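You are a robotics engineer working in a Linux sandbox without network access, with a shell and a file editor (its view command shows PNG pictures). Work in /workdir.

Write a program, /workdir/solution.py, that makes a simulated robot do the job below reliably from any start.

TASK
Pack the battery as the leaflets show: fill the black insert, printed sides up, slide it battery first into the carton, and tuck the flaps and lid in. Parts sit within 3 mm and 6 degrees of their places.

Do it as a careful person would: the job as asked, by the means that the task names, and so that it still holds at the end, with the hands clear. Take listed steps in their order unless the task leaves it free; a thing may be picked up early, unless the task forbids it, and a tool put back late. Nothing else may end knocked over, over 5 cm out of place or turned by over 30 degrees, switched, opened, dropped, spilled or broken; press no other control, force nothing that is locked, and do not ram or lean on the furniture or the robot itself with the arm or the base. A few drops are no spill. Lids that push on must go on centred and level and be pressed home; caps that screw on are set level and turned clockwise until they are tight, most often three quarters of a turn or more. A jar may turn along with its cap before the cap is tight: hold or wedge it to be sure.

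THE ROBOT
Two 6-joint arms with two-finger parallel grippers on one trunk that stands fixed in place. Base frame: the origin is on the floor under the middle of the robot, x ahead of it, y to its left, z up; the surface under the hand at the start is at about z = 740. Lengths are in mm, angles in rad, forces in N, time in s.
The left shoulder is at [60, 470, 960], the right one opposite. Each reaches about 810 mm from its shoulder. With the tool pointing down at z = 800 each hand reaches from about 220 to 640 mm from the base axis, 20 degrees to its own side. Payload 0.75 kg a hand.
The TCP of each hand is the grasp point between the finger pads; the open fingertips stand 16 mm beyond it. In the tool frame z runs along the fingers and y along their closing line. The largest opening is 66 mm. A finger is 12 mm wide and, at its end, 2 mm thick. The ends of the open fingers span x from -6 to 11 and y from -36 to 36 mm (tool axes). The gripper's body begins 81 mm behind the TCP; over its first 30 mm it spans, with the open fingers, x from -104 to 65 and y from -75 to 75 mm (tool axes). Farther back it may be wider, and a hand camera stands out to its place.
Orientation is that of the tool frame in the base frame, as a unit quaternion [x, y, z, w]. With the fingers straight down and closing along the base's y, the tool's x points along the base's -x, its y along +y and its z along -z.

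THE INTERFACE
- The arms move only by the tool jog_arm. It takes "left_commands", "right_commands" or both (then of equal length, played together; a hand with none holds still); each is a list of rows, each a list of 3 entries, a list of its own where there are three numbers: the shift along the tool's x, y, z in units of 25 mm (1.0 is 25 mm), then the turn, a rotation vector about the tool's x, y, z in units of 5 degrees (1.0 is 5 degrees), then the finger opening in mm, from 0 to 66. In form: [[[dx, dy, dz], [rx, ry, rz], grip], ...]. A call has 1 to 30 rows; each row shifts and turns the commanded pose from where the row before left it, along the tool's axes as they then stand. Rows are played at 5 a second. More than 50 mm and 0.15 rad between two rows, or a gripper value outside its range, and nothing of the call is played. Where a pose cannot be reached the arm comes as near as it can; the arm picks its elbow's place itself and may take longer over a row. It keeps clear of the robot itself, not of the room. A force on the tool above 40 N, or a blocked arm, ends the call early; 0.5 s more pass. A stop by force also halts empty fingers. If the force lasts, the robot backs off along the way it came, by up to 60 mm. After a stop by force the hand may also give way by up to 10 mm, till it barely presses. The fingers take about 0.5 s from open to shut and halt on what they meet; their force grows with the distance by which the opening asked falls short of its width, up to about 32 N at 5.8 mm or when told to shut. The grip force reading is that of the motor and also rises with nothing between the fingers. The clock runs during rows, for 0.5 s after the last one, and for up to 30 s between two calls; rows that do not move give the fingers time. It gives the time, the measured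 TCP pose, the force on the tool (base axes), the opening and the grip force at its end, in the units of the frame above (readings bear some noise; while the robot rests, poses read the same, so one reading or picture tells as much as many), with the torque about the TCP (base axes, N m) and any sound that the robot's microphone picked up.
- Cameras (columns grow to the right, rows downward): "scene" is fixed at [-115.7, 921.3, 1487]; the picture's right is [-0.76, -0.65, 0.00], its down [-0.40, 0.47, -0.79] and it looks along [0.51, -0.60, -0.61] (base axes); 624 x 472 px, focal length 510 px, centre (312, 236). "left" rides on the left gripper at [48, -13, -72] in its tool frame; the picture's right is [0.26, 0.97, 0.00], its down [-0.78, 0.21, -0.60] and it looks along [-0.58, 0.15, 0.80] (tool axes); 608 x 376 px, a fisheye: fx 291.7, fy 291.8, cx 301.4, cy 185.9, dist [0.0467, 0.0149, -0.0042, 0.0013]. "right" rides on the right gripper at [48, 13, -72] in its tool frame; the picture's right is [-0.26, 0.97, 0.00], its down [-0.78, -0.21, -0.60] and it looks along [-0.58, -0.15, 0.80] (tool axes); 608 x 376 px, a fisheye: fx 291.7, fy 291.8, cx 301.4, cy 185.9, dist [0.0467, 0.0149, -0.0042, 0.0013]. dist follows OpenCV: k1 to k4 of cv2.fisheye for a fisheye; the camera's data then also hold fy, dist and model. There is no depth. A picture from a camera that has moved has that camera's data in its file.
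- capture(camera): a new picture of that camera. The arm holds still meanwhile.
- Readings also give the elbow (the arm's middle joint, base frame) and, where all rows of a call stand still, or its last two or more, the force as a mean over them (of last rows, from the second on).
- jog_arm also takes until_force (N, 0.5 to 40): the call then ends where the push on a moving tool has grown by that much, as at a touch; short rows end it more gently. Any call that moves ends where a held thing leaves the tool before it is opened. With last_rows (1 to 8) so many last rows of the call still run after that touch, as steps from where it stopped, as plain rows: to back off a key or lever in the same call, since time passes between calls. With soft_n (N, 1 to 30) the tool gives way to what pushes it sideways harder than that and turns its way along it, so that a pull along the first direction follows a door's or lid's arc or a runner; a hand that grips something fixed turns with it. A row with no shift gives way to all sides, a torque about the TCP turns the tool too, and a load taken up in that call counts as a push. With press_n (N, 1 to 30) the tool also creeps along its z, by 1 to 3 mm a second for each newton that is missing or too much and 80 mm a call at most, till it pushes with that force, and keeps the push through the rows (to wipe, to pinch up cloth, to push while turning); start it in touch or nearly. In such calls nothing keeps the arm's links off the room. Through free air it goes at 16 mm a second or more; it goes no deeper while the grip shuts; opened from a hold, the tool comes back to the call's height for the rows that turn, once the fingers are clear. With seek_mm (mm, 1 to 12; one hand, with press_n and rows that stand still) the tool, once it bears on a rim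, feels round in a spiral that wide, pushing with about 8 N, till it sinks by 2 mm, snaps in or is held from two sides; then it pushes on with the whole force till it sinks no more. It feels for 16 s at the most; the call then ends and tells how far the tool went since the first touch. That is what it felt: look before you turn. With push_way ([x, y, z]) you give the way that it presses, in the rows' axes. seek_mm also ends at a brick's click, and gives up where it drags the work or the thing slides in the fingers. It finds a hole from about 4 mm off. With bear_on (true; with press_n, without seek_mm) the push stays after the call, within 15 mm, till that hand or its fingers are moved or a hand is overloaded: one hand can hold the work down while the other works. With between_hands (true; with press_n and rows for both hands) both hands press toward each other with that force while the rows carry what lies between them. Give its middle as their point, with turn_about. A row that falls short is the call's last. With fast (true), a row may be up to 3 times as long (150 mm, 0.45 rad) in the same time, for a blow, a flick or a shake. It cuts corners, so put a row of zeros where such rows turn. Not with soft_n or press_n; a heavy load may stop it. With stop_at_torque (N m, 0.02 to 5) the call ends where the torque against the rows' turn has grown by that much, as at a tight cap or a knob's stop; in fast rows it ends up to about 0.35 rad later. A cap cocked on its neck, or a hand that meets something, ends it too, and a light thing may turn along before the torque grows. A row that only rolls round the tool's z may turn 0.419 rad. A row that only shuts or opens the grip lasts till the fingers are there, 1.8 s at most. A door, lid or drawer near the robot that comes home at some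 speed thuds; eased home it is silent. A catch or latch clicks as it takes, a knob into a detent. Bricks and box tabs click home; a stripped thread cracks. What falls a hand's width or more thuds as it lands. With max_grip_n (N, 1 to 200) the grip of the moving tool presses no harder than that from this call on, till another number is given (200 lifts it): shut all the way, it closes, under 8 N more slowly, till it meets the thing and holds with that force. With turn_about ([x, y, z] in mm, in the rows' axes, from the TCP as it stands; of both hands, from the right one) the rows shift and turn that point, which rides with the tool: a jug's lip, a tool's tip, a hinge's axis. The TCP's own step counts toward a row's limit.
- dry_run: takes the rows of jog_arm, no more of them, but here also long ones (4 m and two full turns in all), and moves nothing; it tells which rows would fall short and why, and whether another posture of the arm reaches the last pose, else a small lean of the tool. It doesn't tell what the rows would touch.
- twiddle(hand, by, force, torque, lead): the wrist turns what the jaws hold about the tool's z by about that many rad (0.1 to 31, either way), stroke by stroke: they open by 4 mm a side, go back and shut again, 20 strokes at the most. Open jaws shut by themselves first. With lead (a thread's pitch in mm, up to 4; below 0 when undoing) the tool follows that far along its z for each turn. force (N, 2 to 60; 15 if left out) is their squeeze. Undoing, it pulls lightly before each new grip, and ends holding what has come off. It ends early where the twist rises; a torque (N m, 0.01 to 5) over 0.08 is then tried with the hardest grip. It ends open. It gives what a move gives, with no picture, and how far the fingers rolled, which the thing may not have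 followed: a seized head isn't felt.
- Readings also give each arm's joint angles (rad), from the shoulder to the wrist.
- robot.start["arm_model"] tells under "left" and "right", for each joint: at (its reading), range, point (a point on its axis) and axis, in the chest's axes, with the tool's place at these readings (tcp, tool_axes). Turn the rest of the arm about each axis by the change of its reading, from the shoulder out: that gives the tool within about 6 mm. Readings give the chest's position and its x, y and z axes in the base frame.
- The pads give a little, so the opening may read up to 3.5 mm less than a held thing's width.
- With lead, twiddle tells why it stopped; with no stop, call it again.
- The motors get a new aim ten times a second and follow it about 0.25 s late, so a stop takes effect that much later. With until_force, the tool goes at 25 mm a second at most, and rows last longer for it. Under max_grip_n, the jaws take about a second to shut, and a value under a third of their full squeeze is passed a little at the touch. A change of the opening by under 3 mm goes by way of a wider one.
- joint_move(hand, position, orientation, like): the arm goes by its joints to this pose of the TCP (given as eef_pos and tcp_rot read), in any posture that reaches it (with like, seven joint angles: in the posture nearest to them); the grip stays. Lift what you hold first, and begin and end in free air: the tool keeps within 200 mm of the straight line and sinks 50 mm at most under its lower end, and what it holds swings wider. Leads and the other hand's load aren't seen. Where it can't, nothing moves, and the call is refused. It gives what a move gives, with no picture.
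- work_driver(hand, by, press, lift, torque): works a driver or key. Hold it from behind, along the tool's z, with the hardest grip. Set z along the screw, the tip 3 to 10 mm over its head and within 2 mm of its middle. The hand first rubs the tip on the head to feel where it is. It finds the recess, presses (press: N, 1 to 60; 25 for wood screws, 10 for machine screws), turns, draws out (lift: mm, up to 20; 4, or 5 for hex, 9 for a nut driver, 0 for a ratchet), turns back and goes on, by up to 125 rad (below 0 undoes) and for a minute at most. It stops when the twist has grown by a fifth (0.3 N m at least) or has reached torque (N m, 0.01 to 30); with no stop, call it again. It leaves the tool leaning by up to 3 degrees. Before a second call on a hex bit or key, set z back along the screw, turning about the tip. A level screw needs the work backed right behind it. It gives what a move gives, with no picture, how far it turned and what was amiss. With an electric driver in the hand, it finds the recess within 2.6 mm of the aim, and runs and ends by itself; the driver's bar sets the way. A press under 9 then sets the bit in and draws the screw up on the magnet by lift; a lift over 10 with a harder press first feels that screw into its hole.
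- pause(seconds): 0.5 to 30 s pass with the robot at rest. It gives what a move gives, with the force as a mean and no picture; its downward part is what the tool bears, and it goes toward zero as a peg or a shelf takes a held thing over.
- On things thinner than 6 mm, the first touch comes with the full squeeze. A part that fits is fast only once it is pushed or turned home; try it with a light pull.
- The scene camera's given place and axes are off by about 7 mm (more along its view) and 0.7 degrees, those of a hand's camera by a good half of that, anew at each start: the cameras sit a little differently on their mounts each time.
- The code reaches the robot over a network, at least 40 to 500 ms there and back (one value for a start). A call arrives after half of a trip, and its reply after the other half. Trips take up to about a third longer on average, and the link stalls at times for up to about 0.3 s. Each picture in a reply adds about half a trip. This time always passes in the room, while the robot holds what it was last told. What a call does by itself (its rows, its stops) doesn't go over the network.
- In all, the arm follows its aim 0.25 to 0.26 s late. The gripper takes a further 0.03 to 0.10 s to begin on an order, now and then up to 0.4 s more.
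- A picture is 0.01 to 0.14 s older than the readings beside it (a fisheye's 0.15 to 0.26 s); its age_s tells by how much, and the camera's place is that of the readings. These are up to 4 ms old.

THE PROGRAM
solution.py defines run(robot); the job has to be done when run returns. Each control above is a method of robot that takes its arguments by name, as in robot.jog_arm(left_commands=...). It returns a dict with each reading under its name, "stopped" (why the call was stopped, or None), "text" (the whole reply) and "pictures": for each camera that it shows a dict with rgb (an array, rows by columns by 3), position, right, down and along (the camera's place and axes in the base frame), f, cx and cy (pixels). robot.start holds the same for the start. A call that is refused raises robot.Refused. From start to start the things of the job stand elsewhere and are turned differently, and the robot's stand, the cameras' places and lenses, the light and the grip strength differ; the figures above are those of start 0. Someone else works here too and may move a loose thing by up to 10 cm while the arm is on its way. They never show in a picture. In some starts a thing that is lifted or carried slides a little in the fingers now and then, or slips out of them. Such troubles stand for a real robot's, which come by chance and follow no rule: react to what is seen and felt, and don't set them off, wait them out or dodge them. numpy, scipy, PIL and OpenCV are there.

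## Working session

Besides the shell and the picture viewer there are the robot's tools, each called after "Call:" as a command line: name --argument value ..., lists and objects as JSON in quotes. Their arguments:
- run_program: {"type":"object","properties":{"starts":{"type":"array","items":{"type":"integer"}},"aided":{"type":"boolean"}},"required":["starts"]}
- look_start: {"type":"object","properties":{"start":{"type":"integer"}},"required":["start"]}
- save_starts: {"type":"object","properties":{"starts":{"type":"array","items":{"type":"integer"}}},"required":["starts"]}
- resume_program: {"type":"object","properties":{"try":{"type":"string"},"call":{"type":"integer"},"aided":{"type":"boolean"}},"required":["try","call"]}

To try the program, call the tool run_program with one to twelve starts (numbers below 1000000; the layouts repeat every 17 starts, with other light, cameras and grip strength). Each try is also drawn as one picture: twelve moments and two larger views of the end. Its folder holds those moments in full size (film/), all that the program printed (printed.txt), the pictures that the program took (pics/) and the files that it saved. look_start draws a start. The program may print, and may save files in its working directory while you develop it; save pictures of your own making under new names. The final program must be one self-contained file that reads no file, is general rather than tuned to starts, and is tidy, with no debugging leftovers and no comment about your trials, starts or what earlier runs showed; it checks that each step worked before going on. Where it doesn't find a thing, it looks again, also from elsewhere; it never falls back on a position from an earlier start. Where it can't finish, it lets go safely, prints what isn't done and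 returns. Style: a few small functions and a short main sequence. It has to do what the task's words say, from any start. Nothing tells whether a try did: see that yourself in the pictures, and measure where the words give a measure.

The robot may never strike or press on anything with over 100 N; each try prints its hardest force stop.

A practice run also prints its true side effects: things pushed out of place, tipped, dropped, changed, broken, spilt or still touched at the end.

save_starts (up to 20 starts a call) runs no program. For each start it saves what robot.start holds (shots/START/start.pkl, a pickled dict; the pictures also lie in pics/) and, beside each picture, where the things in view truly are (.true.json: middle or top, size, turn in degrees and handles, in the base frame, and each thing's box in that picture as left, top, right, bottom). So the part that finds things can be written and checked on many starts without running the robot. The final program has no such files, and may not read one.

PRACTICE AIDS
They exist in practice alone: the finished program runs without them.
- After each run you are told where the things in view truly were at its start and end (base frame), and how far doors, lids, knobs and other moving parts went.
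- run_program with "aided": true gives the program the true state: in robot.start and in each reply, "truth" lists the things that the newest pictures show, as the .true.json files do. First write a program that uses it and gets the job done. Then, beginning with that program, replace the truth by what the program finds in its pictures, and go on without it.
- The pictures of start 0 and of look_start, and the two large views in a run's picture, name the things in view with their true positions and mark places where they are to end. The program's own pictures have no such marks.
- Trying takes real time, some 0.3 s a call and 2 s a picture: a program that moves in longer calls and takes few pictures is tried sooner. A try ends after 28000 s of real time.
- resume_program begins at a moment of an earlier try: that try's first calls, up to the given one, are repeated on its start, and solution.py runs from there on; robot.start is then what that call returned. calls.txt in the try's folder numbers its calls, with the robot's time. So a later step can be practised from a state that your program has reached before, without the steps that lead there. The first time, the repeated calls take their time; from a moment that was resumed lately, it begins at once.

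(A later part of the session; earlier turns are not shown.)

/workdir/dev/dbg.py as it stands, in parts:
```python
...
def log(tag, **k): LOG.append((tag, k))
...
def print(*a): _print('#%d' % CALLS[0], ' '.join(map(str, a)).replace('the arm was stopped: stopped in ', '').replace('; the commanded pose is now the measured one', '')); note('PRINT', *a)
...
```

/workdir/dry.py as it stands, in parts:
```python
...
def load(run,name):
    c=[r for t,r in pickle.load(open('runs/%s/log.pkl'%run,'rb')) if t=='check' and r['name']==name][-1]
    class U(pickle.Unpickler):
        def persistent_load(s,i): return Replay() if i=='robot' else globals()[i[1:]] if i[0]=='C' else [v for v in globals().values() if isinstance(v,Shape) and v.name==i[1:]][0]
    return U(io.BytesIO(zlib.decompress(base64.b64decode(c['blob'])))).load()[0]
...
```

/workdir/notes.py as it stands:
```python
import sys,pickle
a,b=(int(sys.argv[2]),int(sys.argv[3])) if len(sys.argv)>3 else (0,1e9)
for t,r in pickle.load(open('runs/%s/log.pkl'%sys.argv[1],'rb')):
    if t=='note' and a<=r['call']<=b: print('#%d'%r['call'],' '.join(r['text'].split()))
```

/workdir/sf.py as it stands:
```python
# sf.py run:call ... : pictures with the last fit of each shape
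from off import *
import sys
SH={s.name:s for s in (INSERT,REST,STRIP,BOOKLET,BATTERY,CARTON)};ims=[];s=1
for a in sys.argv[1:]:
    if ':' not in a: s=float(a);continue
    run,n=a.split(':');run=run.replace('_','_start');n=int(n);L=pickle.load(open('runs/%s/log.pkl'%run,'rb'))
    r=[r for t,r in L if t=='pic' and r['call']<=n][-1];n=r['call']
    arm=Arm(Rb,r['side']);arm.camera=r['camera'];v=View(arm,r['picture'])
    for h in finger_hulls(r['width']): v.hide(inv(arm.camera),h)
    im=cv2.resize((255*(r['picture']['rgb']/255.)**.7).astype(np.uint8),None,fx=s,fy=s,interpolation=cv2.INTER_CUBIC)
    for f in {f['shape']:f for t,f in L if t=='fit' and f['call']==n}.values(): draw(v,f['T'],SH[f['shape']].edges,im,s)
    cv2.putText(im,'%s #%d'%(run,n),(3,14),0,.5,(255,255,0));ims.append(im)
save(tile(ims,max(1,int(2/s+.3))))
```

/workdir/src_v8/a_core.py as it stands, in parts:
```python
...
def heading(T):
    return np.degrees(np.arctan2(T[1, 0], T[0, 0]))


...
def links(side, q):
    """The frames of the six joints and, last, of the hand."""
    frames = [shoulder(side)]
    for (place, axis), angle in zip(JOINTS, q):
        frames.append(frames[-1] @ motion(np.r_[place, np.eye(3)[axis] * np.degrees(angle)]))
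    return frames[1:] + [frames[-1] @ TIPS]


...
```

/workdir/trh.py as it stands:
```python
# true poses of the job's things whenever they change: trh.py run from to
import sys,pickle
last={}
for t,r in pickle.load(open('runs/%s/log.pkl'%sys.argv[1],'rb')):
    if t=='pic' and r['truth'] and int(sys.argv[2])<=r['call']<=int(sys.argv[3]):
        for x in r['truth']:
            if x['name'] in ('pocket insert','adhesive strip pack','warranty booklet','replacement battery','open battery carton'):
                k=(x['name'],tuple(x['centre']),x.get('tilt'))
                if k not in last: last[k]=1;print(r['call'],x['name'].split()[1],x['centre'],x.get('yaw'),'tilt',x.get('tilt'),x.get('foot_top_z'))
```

Call:
run_program --starts '[2026,2032,2029,2037,2024,2025,2023,2030]' --aided true

```text
start 2026: the program ran to its end; ended at 526 s after 268 calls; force stops 0; side effects: none; picture: runs/084_start2026/film.png
truly, at the start (base frame, mm): pocket insert middle [255.0, 59.0, 747.0], turned -95.0 degrees; replacement battery middle [392.0, 47.0, 762.0], turned -79.0 degrees; warranty booklet middle [430.0, -139.0, 761.0], turned -79.0 degrees; adhesive strip pack middle [383.0, -57.0, 761.0], turned -79.0 degrees; adhesive strip pack middle [441.0, -45.0, 761.0], turned -79.0 degrees; open battery carton middle [320.0, 340.0, 780.0], turned 180.0 degrees; dust flap middle [376.0, 232.0, 781.0], turned to 105.0 degrees (shut 0.0, open 150.0); tuck tongue middle [320.0, 216.0, 768.0], turned to 80.0 degrees (shut -20.0, open 90.0); carton lid middle [320.0, 231.0, 769.0], turned to 100.0 degrees (shut 0.0, open 175.0); dust flap middle [264.0, 232.0, 781.0], turned to 105.0 degrees (shut 0.0, open 150.0); parts rest middle [410.0, -41.0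, 750.0], turned -79.0 degrees; leaflet middle [672.0, -74.0, 873.0], turned -90.0 degrees; leaflet middle [655.0, 375.0, 873.0], turned -82.0 degrees; white cell nest middle [475.0, -438.0, 746.0], turned -90.0 degrees; slim sample battery middle [625.0, -447.0, 762.0], turned 0.0 degrees; blue cell nest middle [475.0, -523.0, 746.0], turned -90.0 degrees
truly, at the end (base frame, mm): open battery carton middle [319.0, 340.0, 780.0], turned 180.0 degrees; tuck tongue middle [319.0, 244.0, 788.0], turned to -7.2 degrees (shut -20.0, open 90.0); white cell nest middle [475.0, -438.0, 746.0], turned -90.0 degrees; carton lid middle [319.0, 238.0, 780.0], turned to 11.3 degrees (shut 0.0, open 175.0); blue cell nest middle [475.0, -523.0, 746.0], turned -90.0 degrees; yellow cell nest middle [475.0, -608.0, 746.0], turned -90.0 degrees; leaflet middle [655.0, 375.0, 873.0], turned -82.0 degrees; slim sample battery middle [625.0, -447.0, 762.0], turned 0.0 degrees; short sample battery middle [625.0, -525.0, 762.0], turned 0.0 degrees; cell rest middle [625.0, -525.0, 750.0], turned -90.0 degrees; long sample battery middle [625.0, -603.0, 762.0], turned 0.0 degrees; folded red t-shirt middle [370.0, 798.0, 769.0], turned -89.0 degrees; folded grey t-shirt middle [366.0, 788.0, 749.0], turned -91.0 degrees
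truly, parts that move: dust flap turns from 0 (shut) to 150 (open) degrees: 105 at the start, 105 to 105 on the way, 105 at the end; tuck tongue turns from -20 (shut) to 90 (open) degrees: 80 at the start, -25 to 80.1 on the way, -7.2 at the end; carton lid turns from 0 (shut) to 175 (open) degrees: 100 at the start, -0 to 100.5 on the way, 11.3 at the end; dust flap turns from 0 (shut) to 150 (open) degrees: 105 at the start, 34.4 to 105 on the way, 34.4 at the end; dust flap turns from 0 (shut) to 150 (open) degrees: 105 at the start, 5.6 to 105 on the way, 5.6 at the end; dust flap turns from 0 (shut) to 150 (open) degrees: 105 at the start, 105 to 105 on the way, 105 at the end; dust flap turns from 0 (shut) to 150 (open) degrees: 105 at the start, 105 to 105 on the way, 105 at the end; dust flap turns from 0 (shut) to 150 (open) degrees: 105 at the start, -0 to 105 on the way, 5.6 at the end
#268 The battery is packed.

start 2032: the program ran to its end; ended at 921 s after 400 calls; force stops 0; side effects: none; picture: runs/084_start2032/film.png
truly, at the start (base frame, mm): pocket insert middle [248.0, -57.0, 747.0], turned -103.0 degrees; replacement battery middle [434.0, 79.0, 762.0], turned -95.0 degrees; warranty booklet middle [417.0, -110.0, 761.0], turned -95.0 degrees; adhesive strip pack middle [395.0, -18.0, 761.0], turned -95.0 degrees; adhesive strip pack middle [455.0, -23.0, 761.0], turned -95.0 degrees; open battery carton middle [320.0, 340.0, 780.0], turned 180.0 degrees; dust flap middle [264.0, 232.0, 781.0], turned to 105.0 degrees (shut 0.0, open 150.0); tuck tongue middle [320.0, 216.0, 768.0], turned to 80.0 degrees (shut -20.0, open 90.0); carton lid middle [320.0, 231.0, 769.0], turned to 100.0 degrees (shut 0.0, open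 175.0); dust flap middle [376.0, 232.0, 781.0], turned to 105.0 degrees (shut 0.0, open 150.0); parts rest middle [426.0, -10.0, 750.0], turned -95.0 degrees; leaflet middle [650.0, -89.0, 873.0], turned -89.0 degrees; white cell nest middle [475.0, -438.0, 746.0], turned -90.0 degrees
truly, at the end (base frame, mm): open battery carton middle [319.0, 340.0, 780.0], turned 180.0 degrees; tuck tongue middle [319.0, 244.0, 788.0], turned to -7.4 degrees (shut -20.0, open 90.0); white cell nest middle [475.0, -438.0, 746.0], turned -90.0 degrees; carton lid middle [319.0, 238.0, 780.0], turned to 11.5 degrees (shut 0.0, open 175.0); blue cell nest middle [475.0, -523.0, 746.0], turned -90.0 degrees; yellow cell nest middle [475.0, -608.0, 746.0], turned -90.0 degrees; leaflet middle [629.0, 370.0, 873.0], turned -90.0 degrees; slim sample battery middle [625.0, -447.0, 762.0], turned 0.0 degrees; short sample battery middle [625.0, -525.0, 762.0], turned 0.0 degrees; cell rest middle [625.0, -525.0, 750.0], turned -90.0 degrees; long sample battery middle [625.0, -603.0, 762.0], turned 0.0 degrees; folded red t-shirt middle [370.0, 798.0, 769.0], turned -89.0 degrees; folded grey t-shirt middle [366.0, 788.0, 749.0], turned -91.0 degrees
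truly, parts that move: dust flap turns from 0 (shut) to 150 (open) degrees: 105 at the start, -0 to 105 on the way, 37.1 at the end; tuck tongue turns from -20 (shut) to 90 (open) degrees: 80 at the start, -25 to 80.1 on the way, -7.4 at the end; carton lid turns from 0 (shut) to 175 (open) degrees: 100 at the start, -0 to 100.6 on the way, 11.5 at the end; dust flap turns from 0 (shut) to 150 (open) degrees: 105 at the start, 105 to 105 on the way, 105 at the end; dust flap turns from 0 (shut) to 150 (open) degrees: 105 at the start, 5.7 to 105 on the way, 5.7 at the end; dust flap turns from 0 (shut) to 150 (open) degrees: 105 at the start, 1.7 to 105 on the way, 1.7 at the end; dust flap turns from 0 (shut) to 150 (open) degrees: 105 at the start, 105 to 105 on the way, 105 at the end; dust flap turns from 0 (shut) to 150 (open) degrees: 105 at the start, 1.7 to 105 on the way, 1.7 at the end
#78 Trying again: DROP strip pack at [452. -30. 777.]
#169 Trying again: DROP booklet at [ 411. -108.  779.]
#231 Trying again: DROP battery at [350.  95. 780.]
#291 Trying again: DROP insert at [307.  33. 778.]
#400 The battery is packed.

start 2029: the program ran to its end; ended at 1969 s after 1064 calls; force stops 0; side effects: none; picture: runs/084_start2029/film.png
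truly, at the start (base frame, mm): pocket insert middle [270.0, 175.0, 747.0], turned -78.0 degrees; replacement battery middle [421.0, 94.0, 762.0], turned -87.0 degrees; warranty booklet middle [429.0, -95.0, 761.0], turned -87.0 degrees; adhesive strip pack middle [395.0, -7.0, 761.0], turned -87.0 degrees; adhesive strip pack middle [455.0, -4.0, 761.0], turned -87.0 degrees; open battery carton middle [320.0, 390.0, 780.0], turned 180.0 degrees; parts rest middle [425.0, 4.0, 750.0], turned -87.0 degrees; dust flap middle [376.0, 282.0, 781.0], turned to 105.0 degrees (shut 0.0, open 150.0); carton lid middle [320.0, 281.0, 769.0], turned to 100.0 degrees (shut 0.0, open 175.0); tuck tongue middle [320.0, 266.0, 768.0], turned to 80.0 degrees (shut -20.0, open 90.0); dust flap middle [264.0, 282.0, 781.0], turned to 105.0 degrees (shut 0.0, open 150.0); leaflet middle [615.0, -35.0, 873.0], turned -95.0 degrees; leaflet middle [633.0, 426.0, 873.0], turned -88.0 degrees; white cell nest middle [475.0, -388.0, 746.0], turned -90.0 degrees
truly, at the end (base frame, mm): pocket insert middle [301.0, 85.0, 747.0], turned -101.0 degrees; replacement battery middle [421.0, 94.0, 762.0], turned -87.0 degrees; warranty booklet middle [429.0, -95.0, 761.0], turned -87.0 degrees; adhesive strip pack middle [307.0, 25.0, 750.0], turned -100.0 degrees; adhesive strip pack middle [308.0, 33.0, 750.0], turned -101.0 degrees; open battery carton middle [320.0, 390.0, 780.0], turned 180.0 degrees; parts rest middle [425.0, 4.0, 750.0], turned -87.0 degrees; tuck tongue middle [320.0, 266.0, 768.0], turned to 80.0 degrees (shut -20.0, open 90.0); dust flap middle [264.0, 282.0, 781.0], turned to 105.0 degrees (shut 0.0, open 150.0); carton lid middle [320.0, 281.0, 769.0], turned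 to 100.0 degrees (shut 0.0, open 175.0); white cell nest middle [475.0, -388.0, 746.0], turned -90.0 degrees; blue cell nest middle [475.0, -473.0, 746.0], turned -90.0 degrees; leaflet middle [615.0, -35.0, 873.0], turned -95.0 degrees; yellow cell nest middle [475.0, -558.0, 746.0], turned -90.0 degrees; slim sample battery middle [625.0, -397.0, 762.0], turned 0.0 degrees; short sample battery middle [625.0, -475.0, 762.0], turned 0.0 degrees
truly, parts that move: dust flap turns from 0 (shut) to 150 (open) degrees: 105 at the start, 105 to 105 on the way, 105 at the end; carton lid turns from 0 (shut) to 175 (open) degrees: 100 at the start, 100 to 100 on the way, 100 at the end; tuck tongue turns from -20 (shut) to 90 (open) degrees: 80 at the start, 80 to 80 on the way, 80 at the end; dust flap turns from 0 (shut) to 150 (open) degrees: 105 at the start, 105 to 105 on the way, 105 at the end; dust flap turns from 0 (shut) to 150 (open) degrees: 105 at the start, 105 to 105 on the way, 105 at the end
#38 Trying again: DROP insert at [273. 129. 774.]
#78 Trying again: DROP strip pack at [388.  23. 780.]
#126 Trying again: the strip pack does not lie in its pocket
#164 Trying again: the strip pack does not lie in its pocket
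#178 Trying again: the strip pack had to be nudged
#239 Trying again: the strip pack does not lie in its pocket
#278 Trying again: the strip pack does not lie in its pocket
#322 Trying again: the strip pack does not lie in its pocket
#337 Trying again: the strip pack had to be nudged
#374 Trying again: the strip pack does not lie in its pocket
#409 Trying again: the strip pack does not lie in its pocket
#459 Trying again: the strip pack does not lie in its pocket
#475 Trying again: the strip pack had to be nudged
#508 Trying again: the strip pack does not lie in its pocket
#547 Trying again: the hand has met something
#590 Trying again: the hand has met something
#643 Trying again: the strip pack does not lie in its pocket
#688 Trying again: the strip pack does not lie in its pocket
#729 Trying again: the strip pack does not lie in its pocket
#744 Trying again: the strip pack had to be nudged
#790 Trying again: the strip pack does not lie in its pocket
#835 Trying again: the strip pack does not lie in its pocket
#882 Trying again: the strip pack does not lie in its pocket
#922 Trying again: the strip pack does not lie in its pocket
#961 Trying again: the strip pack does not lie in its pocket
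#1008 Trying again: the strip pack does not lie in its pocket
#1031 Trying again: the hand has met something
#1064 Not done: load carton (the strip pack does not lie in its pocket)

start 2037: the program ran to its end; ended at 825 s after 396 calls; force stops 0; side effects: none; picture: runs/084_start2037/film.png
truly, at the start (base frame, mm): pocket insert middle [332.0, 37.0, 747.0], turned 90.0 degrees; replacement battery middle [459.0, 208.0, 762.0], turned -88.0 degrees; warranty booklet middle [467.0, 19.0, 761.0], turned -88.0 degrees; adhesive strip pack middle [433.0, 107.0, 761.0], turned -88.0 degrees; adhesive strip pack middle [493.0, 110.0, 761.0], turned -88.0 degrees; open battery carton middle [320.0, 440.0, 780.0], turned 180.0 degrees; tuck tongue middle [320.0, 316.0, 768.0], turned to 80.0 degrees (shut -20.0, open 90.0); dust flap middle [376.0, 332.0, 781.0], turned to 105.0 degrees (shut 0.0, open 150.0); dust flap middle [264.0, 332.0, 781.0], turned to 105.0 degrees (shut 0.0, open 150.0); carton lid middle [320.0, 331.0, 769.0], turned to 100.0 degrees (shut 0.0, open 175.0); parts rest middle [463.0, 119.0, 750.0], turned -88.0 degrees; white cell nest middle [475.0, -338.0, 746.0], turned -90.0 degrees; leaflet middle [676.0, 15.0, 873.0], turned -85.0 degrees; blue cell nest middle [475.0, -423.0, 746.0], turned -90.0 degrees; slim sample battery middle [625.0, -347.0, 762.0], turned 0.0 degrees
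truly, at the end (base frame, mm): open battery carton middle [320.0, 440.0, 780.0], turned -180.0 degrees; tuck tongue middle [320.0, 344.0, 788.0], turned to -7.4 degrees (shut -20.0, open 90.0); carton lid middle [320.0, 338.0, 780.0], turned to 11.5 degrees (shut 0.0, open 175.0); blue cell nest middle [475.0, -423.0, 746.0], turned -90.0 degrees; yellow cell nest middle [475.0, -508.0, 746.0], turned -90.0 degrees; white cell nest middle [475.0, -338.0, 746.0], turned -90.0 degrees; short sample battery middle [625.0, -425.0, 762.0], turned 0.0 degrees; leaflet middle [666.0, 482.0, 873.0], turned -97.0 degrees; long sample battery middle [625.0, -503.0, 762.0], turned 0.0 degrees; slim sample battery middle [625.0, -347.0, 762.0], turned 0.0 degrees; cell rest middle [625.0, -425.0, 750.0], turned -90.0 degrees; parts rest middle [463.0, 119.0, 750.0], turned -88.0 degrees
truly, parts that move: tuck tongue turns from -20 (shut) to 90 (open) degrees: 80 at the start, -25 to 80.1 on the way, -7.4 at the end; dust flap turns from 0 (shut) to 150 (open) degrees: 105 at the start, 105 to 105 on the way, 105 at the end; dust flap turns from 0 (shut) to 150 (open) degrees: 105 at the start, -0 to 105 on the way, 5.7 at the end; carton lid turns from 0 (shut) to 175 (open) degrees: 100 at the start, -0 to 100.2 on the way, 11.5 at the end; dust flap turns from 0 (shut) to 150 (open) degrees: 105 at the start, 5.7 to 105 on the way, 5.7 at the end; dust flap turns from 0 (shut) to 150 (open) degrees: 105 at the start, 105 to 105 on the way, 105 at the end; dust flap turns from 0 (shut) to 150 (open) degrees: 105 at the start, 105 to 105 on the way, 105 at the end; dust flap turns from 0 (shut) to 150 (open) degrees: 105 at the start, 105 to 105 on the way, 105 at the end
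#45 Trying again: DROP insert at [336.  75. 809.]
#102 Trying again: DROP strip pack at [479. 109. 778.]
#129 Trying again: DROP strip pack at [334. 132. 779.]
#222 Trying again: DROP booklet at [387.  85. 788.]
#274 Trying again: DROP battery at [367. 223. 779.]
#396 The battery is packed.

start 2024: the program ran to its end; ended at 1113 s after 487 calls; force stops 0; side effects: none; picture: runs/084_start2024/film.png
truly, at the start (base frame, mm): pocket insert middle [335.0, 31.0, 747.0], turned -99.0 degrees; replacement battery middle [479.0, 58.0, 762.0], turned -88.0 degrees; warranty booklet middle [487.0, -132.0, 761.0], turned -88.0 degrees; adhesive strip pack middle [453.0, -43.0, 761.0], turned -88.0 degrees; adhesive strip pack middle [513.0, -41.0, 761.0], turned -88.0 degrees; open battery carton middle [370.0, 340.0, 780.0], turned 180.0 degrees; tuck tongue middle [370.0, 216.0, 768.0], turned to 80.0 degrees (shut -20.0, open 90.0); carton lid middle [370.0, 231.0, 769.0], turned to 100.0 degrees (shut 0.0, open 175.0); dust flap middle [426.0, 232.0, 781.0], turned to 105.0 degrees (shut 0.0, open 150.0); parts rest middle [483.0, -32.0, 750.0], turned -88.0 degrees; leaflet middle [675.0, -81.0, 873.0], turned -88.0 degrees; white cell nest middle [525.0, -438.0, 746.0], turned -90.0 degrees; blue cell nest middle [525.0, -523.0, 746.0], turned -90.0 degrees
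truly, at the end (base frame, mm): open battery carton middle [369.0, 340.0, 780.0], turned 180.0 degrees; tuck tongue middle [369.0, 244.0, 788.0], turned to -7.1 degrees (shut -20.0, open 90.0); carton lid middle [369.0, 238.0, 780.0], turned to 11.2 degrees (shut 0.0, open 175.0); white cell nest middle [525.0, -438.0, 746.0], turned -90.0 degrees; blue cell nest middle [525.0, -523.0, 746.0], turned -90.0 degrees; yellow cell nest middle [525.0, -608.0, 746.0], turned -90.0 degrees; slim sample battery middle [675.0, -447.0, 762.0], turned 0.0 degrees; short sample battery middle [675.0, -525.0, 762.0], turned 0.0 degrees; cell rest middle [675.0, -525.0, 750.0], turned -90.0 degrees; leaflet middle [736.0, 385.0, 873.0], turned -91.0 degrees; folded red t-shirt middle [420.0, 798.0, 769.0], turned -89.0 degrees; long sample battery middle [675.0, -603.0, 762.0], turned 0.0 degrees
truly, parts that move: tuck tongue turns from -20 (shut) to 90 (open) degrees: 80 at the start, -25 to 80.1 on the way, -7.1 at the end; carton lid turns from 0 (shut) to 175 (open) degrees: 100 at the start, -0 to 100.3 on the way, 11.2 at the end; dust flap turns from 0 (shut) to 150 (open) degrees: 105 at the start, 1.7 to 105 on the way, 5.6 at the end; dust flap turns from 0 (shut) to 150 (open) degrees: 105 at the start, 105 to 105 on the way, 105 at the end; dust flap turns from 0 (shut) to 150 (open) degrees: 105 at the start, 105 to 105 on the way, 105 at the end; dust flap turns from 0 (shut) to 150 (open) degrees: 105 at the start, -0 to 105 on the way, 43.3 at the end; dust flap turns from 0 (shut) to 150 (open) degrees: 105 at the start, 42.5 to 105 on the way, 42.5 at the end; dust flap turns from 0 (shut) to 150 (open) degrees: 105 at the start, 105 to 105 on the way, 105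 at the end
#53 Trying again: DROP strip pack at [480. -32. 780.]
#82 Trying again: DROP strip pack at [368. -14. 779.]
#149 Trying again: the strip pack is not held
#280 Trying again: the hand has met something
#355 Trying again: DROP insert at [331.  18. 783.]
#487 The battery is packed.

start 2025: the program ran to its end; ended at 863 s after 430 calls; force stops 0; side effects: none; picture: runs/084_start2025/film.png
truly, at the start (base frame, mm): pocket insert middle [345.0, -54.0, 747.0], turned 83.0 degrees; replacement battery middle [489.0, 77.0, 762.0], turned -93.0 degrees; warranty booklet middle [480.0, -113.0, 761.0], turned -93.0 degrees; adhesive strip pack middle [454.0, -22.0, 761.0], turned -93.0 degrees; adhesive strip pack middle [514.0, -25.0, 761.0], turned -93.0 degrees; open battery carton middle [370.0, 440.0, 780.0], turned 180.0 degrees; dust flap middle [314.0, 332.0, 781.0], turned to 105.0 degrees (shut 0.0, open 150.0); tuck tongue middle [370.0, 316.0, 768.0], turned to 80.0 degrees (shut -20.0, open 90.0); carton lid middle [370.0, 331.0, 769.0], turned to 100.0 degrees (shut 0.0, open 175.0); dust flap middle [426.0, 332.0, 781.0], turned to 105.0 degrees (shut 0.0, open 150.0); parts rest middle [485.0, -13.0, 750.0], turned -93.0 degrees; white cell nest middle [525.0, -338.0, 746.0], turned -90.0 degrees; leaflet middle [721.0, 26.0, 873.0], turned -90.0 degrees
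truly, at the end (base frame, mm): open battery carton middle [369.0, 440.0, 780.0], turned 180.0 degrees; tuck tongue middle [369.0, 344.0, 788.0], turned to -7.2 degrees (shut -20.0, open 90.0); carton lid middle [369.0, 338.0, 780.0], turned to 11.2 degrees (shut 0.0, open 175.0); leaflet middle [603.0, 482.0, 873.0], turned -97.0 degrees; blue cell nest middle [525.0, -423.0, 746.0], turned -90.0 degrees; yellow cell nest middle [525.0, -508.0, 746.0], turned -90.0 degrees; white cell nest middle [525.0, -338.0, 746.0], turned -90.0 degrees; short sample battery middle [675.0, -425.0, 762.0], turned 0.0 degrees; long sample battery middle [675.0, -503.0, 762.0], turned 0.0 degrees; slim sample battery middle [675.0, -347.0, 762.0], turned 0.0 degrees; cell rest middle [675.0, -425.0, 750.0], turned -90.0 degrees
truly, parts that move: dust flap turns from 0 (shut) to 150 (open) degrees: 105 at the start, -0 to 105 on the way, 5.6 at the end; tuck tongue turns from -20 (shut) to 90 (open) degrees: 80 at the start, -25 to 80.1 on the way, -7.2 at the end; carton lid turns from 0 (shut) to 175 (open) degrees: 100 at the start, -0 to 100.2 on the way, 11.2 at the end; dust flap turns from 0 (shut) to 150 (open) degrees: 105 at the start, 105 to 105 on the way, 105 at the end; dust flap turns from 0 (shut) to 150 (open) degrees: 105 at the start, 5.6 to 105 on the way, 5.6 at the end; dust flap turns from 0 (shut) to 150 (open) degrees: 105 at the start, -0 to 105 on the way, 5.6 at the end; dust flap turns from 0 (shut) to 150 (open) degrees: 105 at the start, 1.7 to 105 on the way, 1.7 at the end; dust flap turns from 0 (shut) to 150 (open) degrees: 105 at the start, 105 to 105 on the way, 105 at the end
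#77 Trying again: DROP strip pack at [358.  47. 783.]
#144 Trying again: DROP strip pack at [322.  60. 778.]
#222 Trying again: DROP booklet at [ 468. -103.  778.]
#297 Trying again: DROP battery at [370. 109. 782.]
#430 The battery is packed.

start 2023: the program ran to its end; ended at 592 s after 308 calls; force stops 0; side effects: none; picture: runs/084_start2023/film.png
truly, at the start (base frame, mm): pocket insert middle [276.0, 124.0, 747.0], turned 93.0 degrees; replacement battery middle [418.0, 294.0, 762.0], turned -81.0 degrees; warranty booklet middle [446.0, 106.0, 761.0], turned -81.0 degrees; adhesive strip pack middle [403.0, 191.0, 761.0], turned -81.0 degrees; adhesive strip pack middle [462.0, 200.0, 761.0], turned -81.0 degrees; open battery carton middle [370.0, 490.0, 780.0], turned 180.0 degrees; dust flap middle [425.0, 382.0, 781.0], turned to 105.0 degrees (shut 0.0, open 150.0); carton lid middle [369.0, 381.0, 769.0], turned to 100.0 degrees (shut 0.0, open 175.0); tuck tongue middle [369.0, 366.0, 768.0], turned to 80.0 degrees (shut -20.0, open 90.0); parts rest middle [431.0, 205.0, 750.0], turned -81.0 degrees; leaflet middle [670.0, 57.0, 873.0], turned -90.0 degrees; leaflet middle [723.0, 527.0, 873.0], turned -95.0 degrees; white cell nest middle [525.0, -288.0, 746.0], turned -90.0 degrees; blue cell nest middle [525.0, -373.0, 746.0], turned -90.0 degrees
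truly, at the end (base frame, mm): open battery carton middle [370.0, 490.0, 780.0], turned 180.0 degrees; tuck tongue middle [370.0, 394.0, 788.0], turned to -7.2 degrees (shut -20.0, open 90.0); carton lid middle [370.0, 388.0, 780.0], turned to 11.3 degrees (shut 0.0, open 175.0); yellow cell nest middle [525.0, -458.0, 746.0], turned -90.0 degrees; blue cell nest middle [525.0, -373.0, 746.0], turned -90.0 degrees; parts rest middle [431.0, 205.0, 750.0], turned -81.0 degrees; long sample battery middle [675.0, -453.0, 762.0], turned 0.0 degrees; short sample battery middle [675.0, -375.0, 762.0], turned 0.0 degrees; cell rest middle [675.0, -375.0, 750.0], turned -90.0 degrees; leaflet middle [723.0, 527.0, 873.0], turned -95.0 degrees; slim sample battery middle [675.0, -297.0, 762.0], turned 0.0 degrees
truly, parts that move: dust flap turns from 0 (shut) to 150 (open) degrees: 105 at the start, 5.6 to 105 on the way, 5.6 at the end; carton lid turns from 0 (shut) to 175 (open) degrees: 100 at the start, -0 to 100.2 on the way, 11.3 at the end; tuck tongue turns from -20 (shut) to 90 (open) degrees: 80 at the start, -25 to 80 on the way, -7.2 at the end; dust flap turns from 0 (shut) to 150 (open) degrees: 105 at the start, 105 to 105 on the way, 105 at the end; dust flap turns from 0 (shut) to 150 (open) degrees: 105 at the start, -0 to 105 on the way, 5.6 at the end; dust flap turns from 0 (shut) to 150 (open) degrees: 105 at the start, 105 to 105 on the way, 105 at the end; dust flap turns from 0 (shut) to 150 (open) degrees: 105 at the start, 105 to 105 on the way, 105 at the end; dust flap turns from 0 (shut) to 150 (open) degrees: 105 at the start, 105 to 105 on the way, 105 at the end
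#115 Trying again: DROP booklet at [446.  96. 783.]
#172 Trying again: DROP battery at [390. 243. 780.]
#308 The battery is packed.

start 2030: the program ran to its end; ended at 1394 s after 523 calls; force stops 0; side effects: none; picture: runs/084_start2030/film.png
truly, at the start (base frame, mm): pocket insert middle [237.0, 213.0, 747.0], turned -111.0 degrees; replacement battery middle [449.0, 154.0, 762.0], turned -88.0 degrees; warranty booklet middle [457.0, -35.0, 761.0], turned -88.0 degrees; adhesive strip pack middle [423.0, 53.0, 761.0], turned -88.0 degrees; adhesive strip pack middle [483.0, 56.0, 761.0], turned -88.0 degrees; open battery carton middle [320.0, 490.0, 780.0], turned 180.0 degrees; dust flap middle [376.0, 382.0, 781.0], turned to 105.0 degrees (shut 0.0, open 150.0); leaflet middle [549.0, 523.0, 873.0], turned -97.0 degrees; carton lid middle [320.0, 381.0, 769.0], turned to 100.0 degrees (shut 0.0, open 175.0); tuck tongue middle [320.0, 366.0, 768.0], turned to 80.0 degrees (shut -20.0, open 90.0); dust flap middle [264.0, 382.0, 781.0], turned to 105.0 degrees (shut 0.0, open 150.0); parts rest middle [452.0, 65.0, 750.0], turned -88.0 degrees; leaflet middle [656.0, 64.0, 873.0], turned -86.0 degrees; white cell nest middle [475.0, -288.0, 746.0], turned -90.0 degrees
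truly, at the end (base frame, mm): pocket insert middle [282.0, 75.0, 747.0], turned -115.0 degrees; replacement battery middle [449.0, 154.0, 762.0], turned -88.0 degrees; warranty booklet middle [457.0, -35.0, 761.0], turned -88.0 degrees; adhesive strip pack middle [276.0, 21.0, 745.0], turned -115.0 degrees; adhesive strip pack middle [446.0, 38.0, 747.0], turned -88.0 degrees; open battery carton middle [320.0, 490.0, 780.0], turned 180.0 degrees; parts rest middle [452.0, 65.0, 750.0], turned -88.0 degrees; yellow cell nest middle [475.0, -458.0, 746.0], turned -90.0 degrees; blue cell nest middle [475.0, -373.0, 746.0], turned -90.0 degrees; white cell nest middle [475.0, -288.0, 746.0], turned -90.0 degrees; tuck tongue middle [320.0, 366.0, 768.0], turned to 80.0 degrees (shut -20.0, open 90.0); carton lid middle [320.0, 381.0, 769.0], turned to 100.0 degrees (shut 0.0, open 175.0); leaflet middle [656.0, 64.0, 873.0], turned -86.0 degrees; long sample battery middle [625.0, -453.0, 762.0], turned 0.0 degrees; short sample battery middle [625.0, -375.0, 762.0], turned 0.0 degrees; dust flap middle [376.0, 382.0, 781.0], turned to 105.0 degrees (shut 0.0, open 150.0)
truly, parts that move: dust flap turns from 0 (shut) to 150 (open) degrees: 105 at the start, 105 to 105 on the way, 105 at the end; carton lid turns from 0 (shut) to 175 (open) degrees: 100 at the start, 100 to 100 on the way, 100 at the end; tuck tongue turns from -20 (shut) to 90 (open) degrees: 80 at the start, 80 to 80 on the way, 80 at the end; dust flap turns from 0 (shut) to 150 (open) degrees: 105 at the start, 105 to 105 on the way, 105 at the end; dust flap turns from 0 (shut) to 150 (open) degrees: 105 at the start, 105 to 105 on the way, 105 at the end
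#64 Trying again: DROP strip pack at [447.  37. 781.]
#99 Trying again: DROP strip pack at [354.  14. 780.]
#115 Trying again: the strip pack had to be nudged
#132 Trying again: the strip pack had to be nudged
#149 Trying again: the strip pack had to be nudged
#166 Trying again: the strip pack had to be nudged
#183 Trying again: the strip pack had to be nudged
#200 Trying again: the strip pack had to be nudged
#217 Trying again: the strip pack had to be nudged
#232 Trying again: the strip pack had to be nudged
#248 Trying again: the strip pack had to be nudged
#263 Trying again: the strip pack had to be nudged
#278 Trying again: the strip pack had to be nudged
#294 Trying again: the strip pack had to be nudged
#310 Trying again: the strip pack had to be nudged
#327 Trying again: the strip pack had to be nudged
#344 Trying again: the strip pack had to be nudged
#361 Trying again: the strip pack had to be nudged
#377 Trying again: the strip pack had to be nudged
#394 Trying again: the strip pack had to be nudged
#411 Trying again: the strip pack had to be nudged
#427 Trying again: the strip pack had to be nudged
#443 Trying again: the strip pack had to be nudged
#460 Trying again: the strip pack had to be nudged
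#476 Trying again: the strip pack had to be nudged
#492 Trying again: the strip pack had to be nudged
#507 Trying again: the strip pack had to be nudged
#523 Not done: load carton (the strip pack had to be nudged)
```

```bash
cd /workdir && python3 notes.py 084_start2029 79 165 | grep "GRASP\|misfit\|hold\|settle\|PRINT\|ADOPT" | cut -c1-175; python3 trh.py 084_start2029 79 180 | grep strip | cut -c1-80; python3 sf.py 084_2029:109 084_2029:123 084_2029:161 084_2030:112
```

```text
#79 ADOPT strip pack True [388.47 9.52 764.7 -1.59 1.95 -87.26] -> [388.48 9.51 764.91 -1.83 2.1 -87.26] astray
#83 ADOPT strip pack True [388.48 12.49 764.56 1.22 -0.43 -87.04] -> [388.48 12.5 764.56 1.42 -0.71 -86.98] astray
#105 settle 14 [0.43 1.02 0.42] [ 0.11 0.36 -0.17]
#107 GRASP left strip pack astray [388.42 13.38 763.53 0.13 0.31 -86.92] grip [ 0. 0. -1.8 0. 0. 0. ] got [-0.77 -0. -2.21]
#109 hold strip pack w 25.8 0.94 113/116 [-0.38 0.03 -0.03 0.3 0.32 0.24] hand [-0.38 -0.04 -2.19 -0.27 -0.14 -0.13]
#111 hold strip pack w 25.8 0.94 109/116 [ 0.24 0.05 -0.29 0.02 0.33 0.15] hand [-0.61 -0.09 -1.91 -0.29 -0.46 -0.28]
#113 hold strip pack w 25.8 0.94 109/116 [ 0.13 0.04 -0.19 0.14 0.02 0. ] hand [-0.74 -0.14 -1.71 -0.43 -0.48 -0.28]
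#119 settle 5 [-0.1 -0.2 -0.24] [-0. -0.02 -0.07]
#123 misfit strip pack False [-2.86 0.74 6.69 -0.51 -6.9 0.03] 0.94 143/146
#126 PRINT Trying again: the strip pack does not lie in its pocket
#127 ADOPT strip pack True [324.69 50.2 751.95 -1.62 -5.95 -87.33] -> [324.68 50.24 752.01 -1.96 -7.12 -87.4 ] astray
#127 misfit strip pack False [-2.31 0.31 6.54 -0.82 -5.4 -0.17] 0.94 143/146
#130 ADOPT strip pack True [324.65 50.34 750.51 -0.82 -6.93 -87.57] -> [324.65 50.34 750.49 -0.72 -6.91 -87.57] astray
#146 settle 6 [ 0.45 0.01 -0.11] [-0.21 0.03 -0. ]
#148 GRASP left strip pack astray [324.42 49.93 751.09 -0.22 -7.53 -87.58] grip [ 0. 0. -1.8 0. 0. 180. ] got [-2.09 -0.01 -2.12]
#150 hold strip pack w 25.4 0.98 115/116 [-1.65 -0.05 -0.13 0.3 0.85 -0.09] hand [ -0.41 0.03 -1.99 0.39 0.47 -179.84]
#152 hold strip pack w 25.4 0.92 108/116 [-0.1 -0.04 -0.19 0.11 -0.16 -0.02] hand [ -0.32 0.07 -1.8 0.5 0.31 -179.82]
#154 hold strip pack w 25.4 0.97 113/116 [ 0.01 -0.01 0.01 -0.01 0.07 -0.02] hand [ -0.32 0.08 -1.81 0.49 0.37 -179.8 ]
#157 settle 2 [ 0.17 -0.14 0.43] [0.07 0.09 0.19]
#161 misfit strip pack False [ 0.46 -0.31 3.98 -1.13 -11.39 0.02] 0.96 144/146
#164 PRINT Trying again: the strip pack does not lie in its pocket
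#165 ADOPT strip pack True [324.88 46.3 749.28 -1.15 -12.1 -86.54] -> [324.92 46.21 749.81 -0.87 -12.88 -86.51] astray
#165 misfit strip pack False [ 0.78 -0.18 3. -1.75 -10.3 0.15] 0.94 143/146
79 strip [395.0, -7.0, 761.0] -87.0 tilt 0 [760.0, 762.0]
79 strip [389.0, 12.0, 763.0] -87.0 tilt 0 [762.0, 764.0]
109 strip [389.0, -7.0, 772.0] -88.0 tilt 2 [770.0, 773.0]
109 strip [389.0, 13.0, 774.0] -87.0 tilt 1 [772.0, 775.0]
111 strip [325.0, 43.0, 776.0] -88.0 tilt 2 [774.0, 778.0]
111 strip [324.0, 62.0, 778.0] -87.0 tilt 1 [776.0, 780.0]
113 strip [324.0, 34.0, 758.0] -88.0 tilt 1 [757.0, 759.0]
113 strip [324.0, 53.0, 760.0] -87.0 tilt 0 [759.0, 761.0]
123 strip [325.0, 33.0, 751.0] -88.0 tilt 15 [744.0, 758.0]
123 strip [325.0, 53.0, 751.0] -87.0 tilt 7 [747.0, 755.0]
150 strip [327.0, 34.0, 751.0] -87.0 tilt 14 [744.0, 758.0]
150 strip [324.0, 54.0, 760.0] -87.0 tilt 7 [756.0, 764.0]
152 strip [326.0, 32.0, 779.0] -87.0 tilt 0 [778.0, 780.0]
154 strip [327.0, 49.0, 761.0] -86.0 tilt 0 [760.0, 762.0]
161 strip [326.0, 33.0, 751.0] -87.0 tilt 15 [744.0, 758.0]
161 strip [326.0, 49.0, 750.0] -86.0 tilt 12 [744.0, 756.0]
175 strip [325.0, 42.0, 750.0] -88.0 tilt 13 [744.0, 757.0]
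175 strip [326.0, 55.0, 750.0] -86.0 tilt 12 [744.0, 756.0]
```

View /workdir/v/a.png

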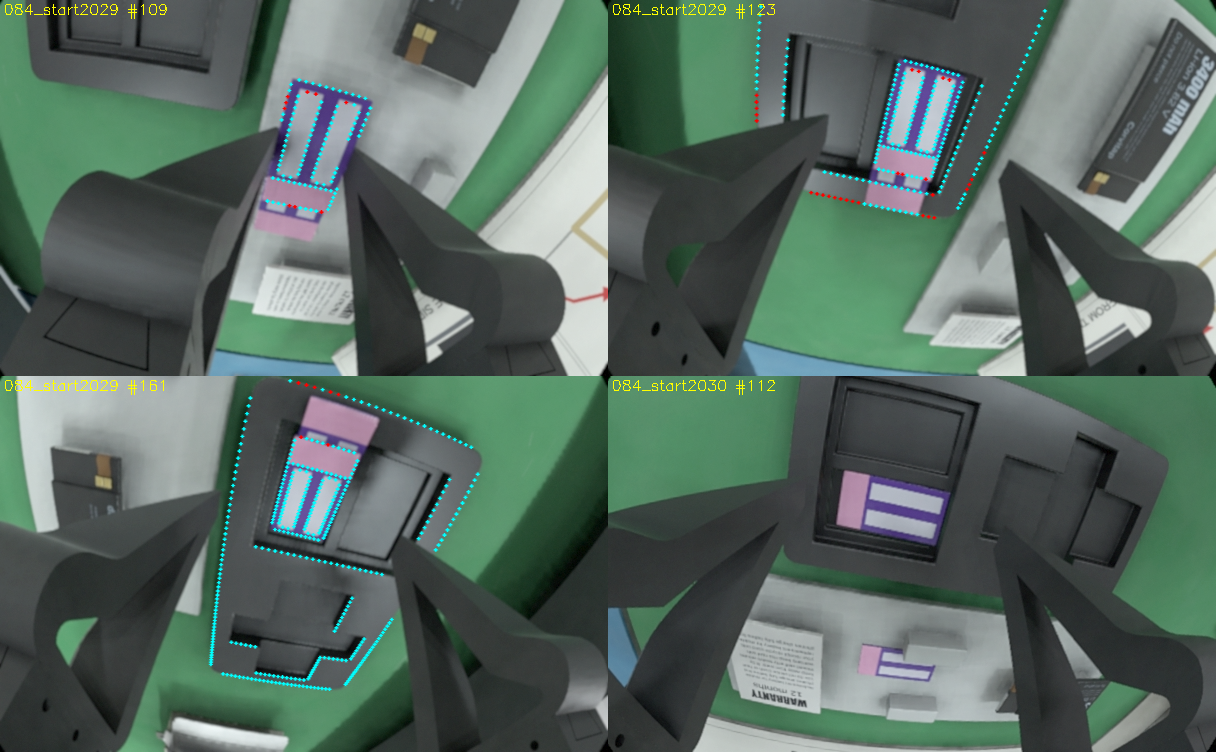

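```bash
cd /workdir && python3 trh.py 084_start2030 60 523 | grep strip | cut -c1-70 | head -12; python3 notes.py 084_start2030 100 133 | grep "ADOPT\|fingers (0" | cut -c1-170; python3 - <<'E'
from off import *
L=pickle.load(open('runs/084_start2030/log.pkl','rb'))
for t,r in L:
    if t=='follow' and not r['free'] and 100<r['call']<170:
        P=links(r['side'],r['q']+off)[-1];W=links(r['side'],r['path'][-1]+off)[-1];S=links(r['side'],r['q0']+off)[-1];print(r['call'],r['side'],S[:3,3].round(),P[:3,3].round(),W[:3,3].round(),round(heading(P)),r['n'])
    if t=='pic': off=r['offsets']
E
```

```text
65 strip [423.0, 53.0, 761.0] -88.0 tilt 0 [760.0, 762.0]
65 strip [446.0, 38.0, 747.0] -88.0 tilt 0 [746.0, 748.0]
89 strip [424.0, 52.0, 771.0] -87.0 tilt 0 [770.0, 773.0]
95 strip [354.0, 12.0, 747.0] -90.0 tilt 4 [744.0, 749.0]
112 strip [350.0, 12.0, 747.0] -88.0 tilt 4 [744.0, 749.0]
129 strip [347.0, 12.0, 747.0] -89.0 tilt 4 [744.0, 749.0]
146 strip [345.0, 11.0, 747.0] -89.0 tilt 4 [744.0, 749.0]
163 strip [343.0, 11.0, 747.0] -90.0 tilt 4 [744.0, 749.0]
180 strip [341.0, 10.0, 747.0] -90.0 tilt 4 [744.0, 749.0]
197 strip [338.0, 10.0, 747.0] -91.0 tilt 4 [744.0, 749.0]
214 strip [335.0, 9.0, 745.0] -92.0 tilt 0 [744.0, 746.0]
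229 strip [333.0, 8.0, 745.0] -93.0 tilt 0 [744.0, 746.0]
#100 ADOPT strip pack True [350.78 12.09 745.71 -0.45 2.36 -89.57] -> [350.36 12.02 744.66 -0. -0. -88.7 ] level
#103 ADOPT strip pack True [351.55 12.38 746.23 -1.99 3.43 -90.03] -> [351.54 12.38 746.24 -2.18 3.77 -89.96] astray
#106 fingers (0,) w 0.1 [0. 0. 0.] F 25.7
#116 ADOPT strip pack True [349.7 11.85 746.04 -0.89 2.74 -87.53] -> [349.93 11.84 744.78 0. 0. -87.99] level
#119 ADOPT strip pack True [349.04 11.97 746.05 0.42 2.42 -87.27] -> [348.81 11.92 744.89 -0. -0. -86.76] level
#123 fingers (0,) w 0.0 [ 0.35 -0.49 0.53] F 25.6
#133 ADOPT strip pack True [349.42 11.92 745.91 -0.87 2.99 -87.59] -> [349.67 11.92 744.6 0. 0. -88.09] level
109 left [350.  12. 756.] [339.  13. 752.] [338.  12. 754.] 0 39
113 left [337.  14. 786.] [340.  15. 805.] [341.  14. 806.] 0 2
126 left [350.  12. 753.] [335.  12. 751.] [335.  12. 751.] 1 35
130 left [337.  10. 785.] [339.   8. 804.] [340.  10. 804.] 2 2
143 left [349.  13. 752.] [336.  12. 752.] [336.  12. 751.] 2 35
147 left [337.  11. 786.] [341.  10. 805.] [340.  11. 805.] 2 2
160 left [348.  13. 753.] [335.  14. 751.] [335.  12. 751.] 1 36
164 left [336.  11. 785.] [338.  13. 803.] [339.  11. 805.] 1 2
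```

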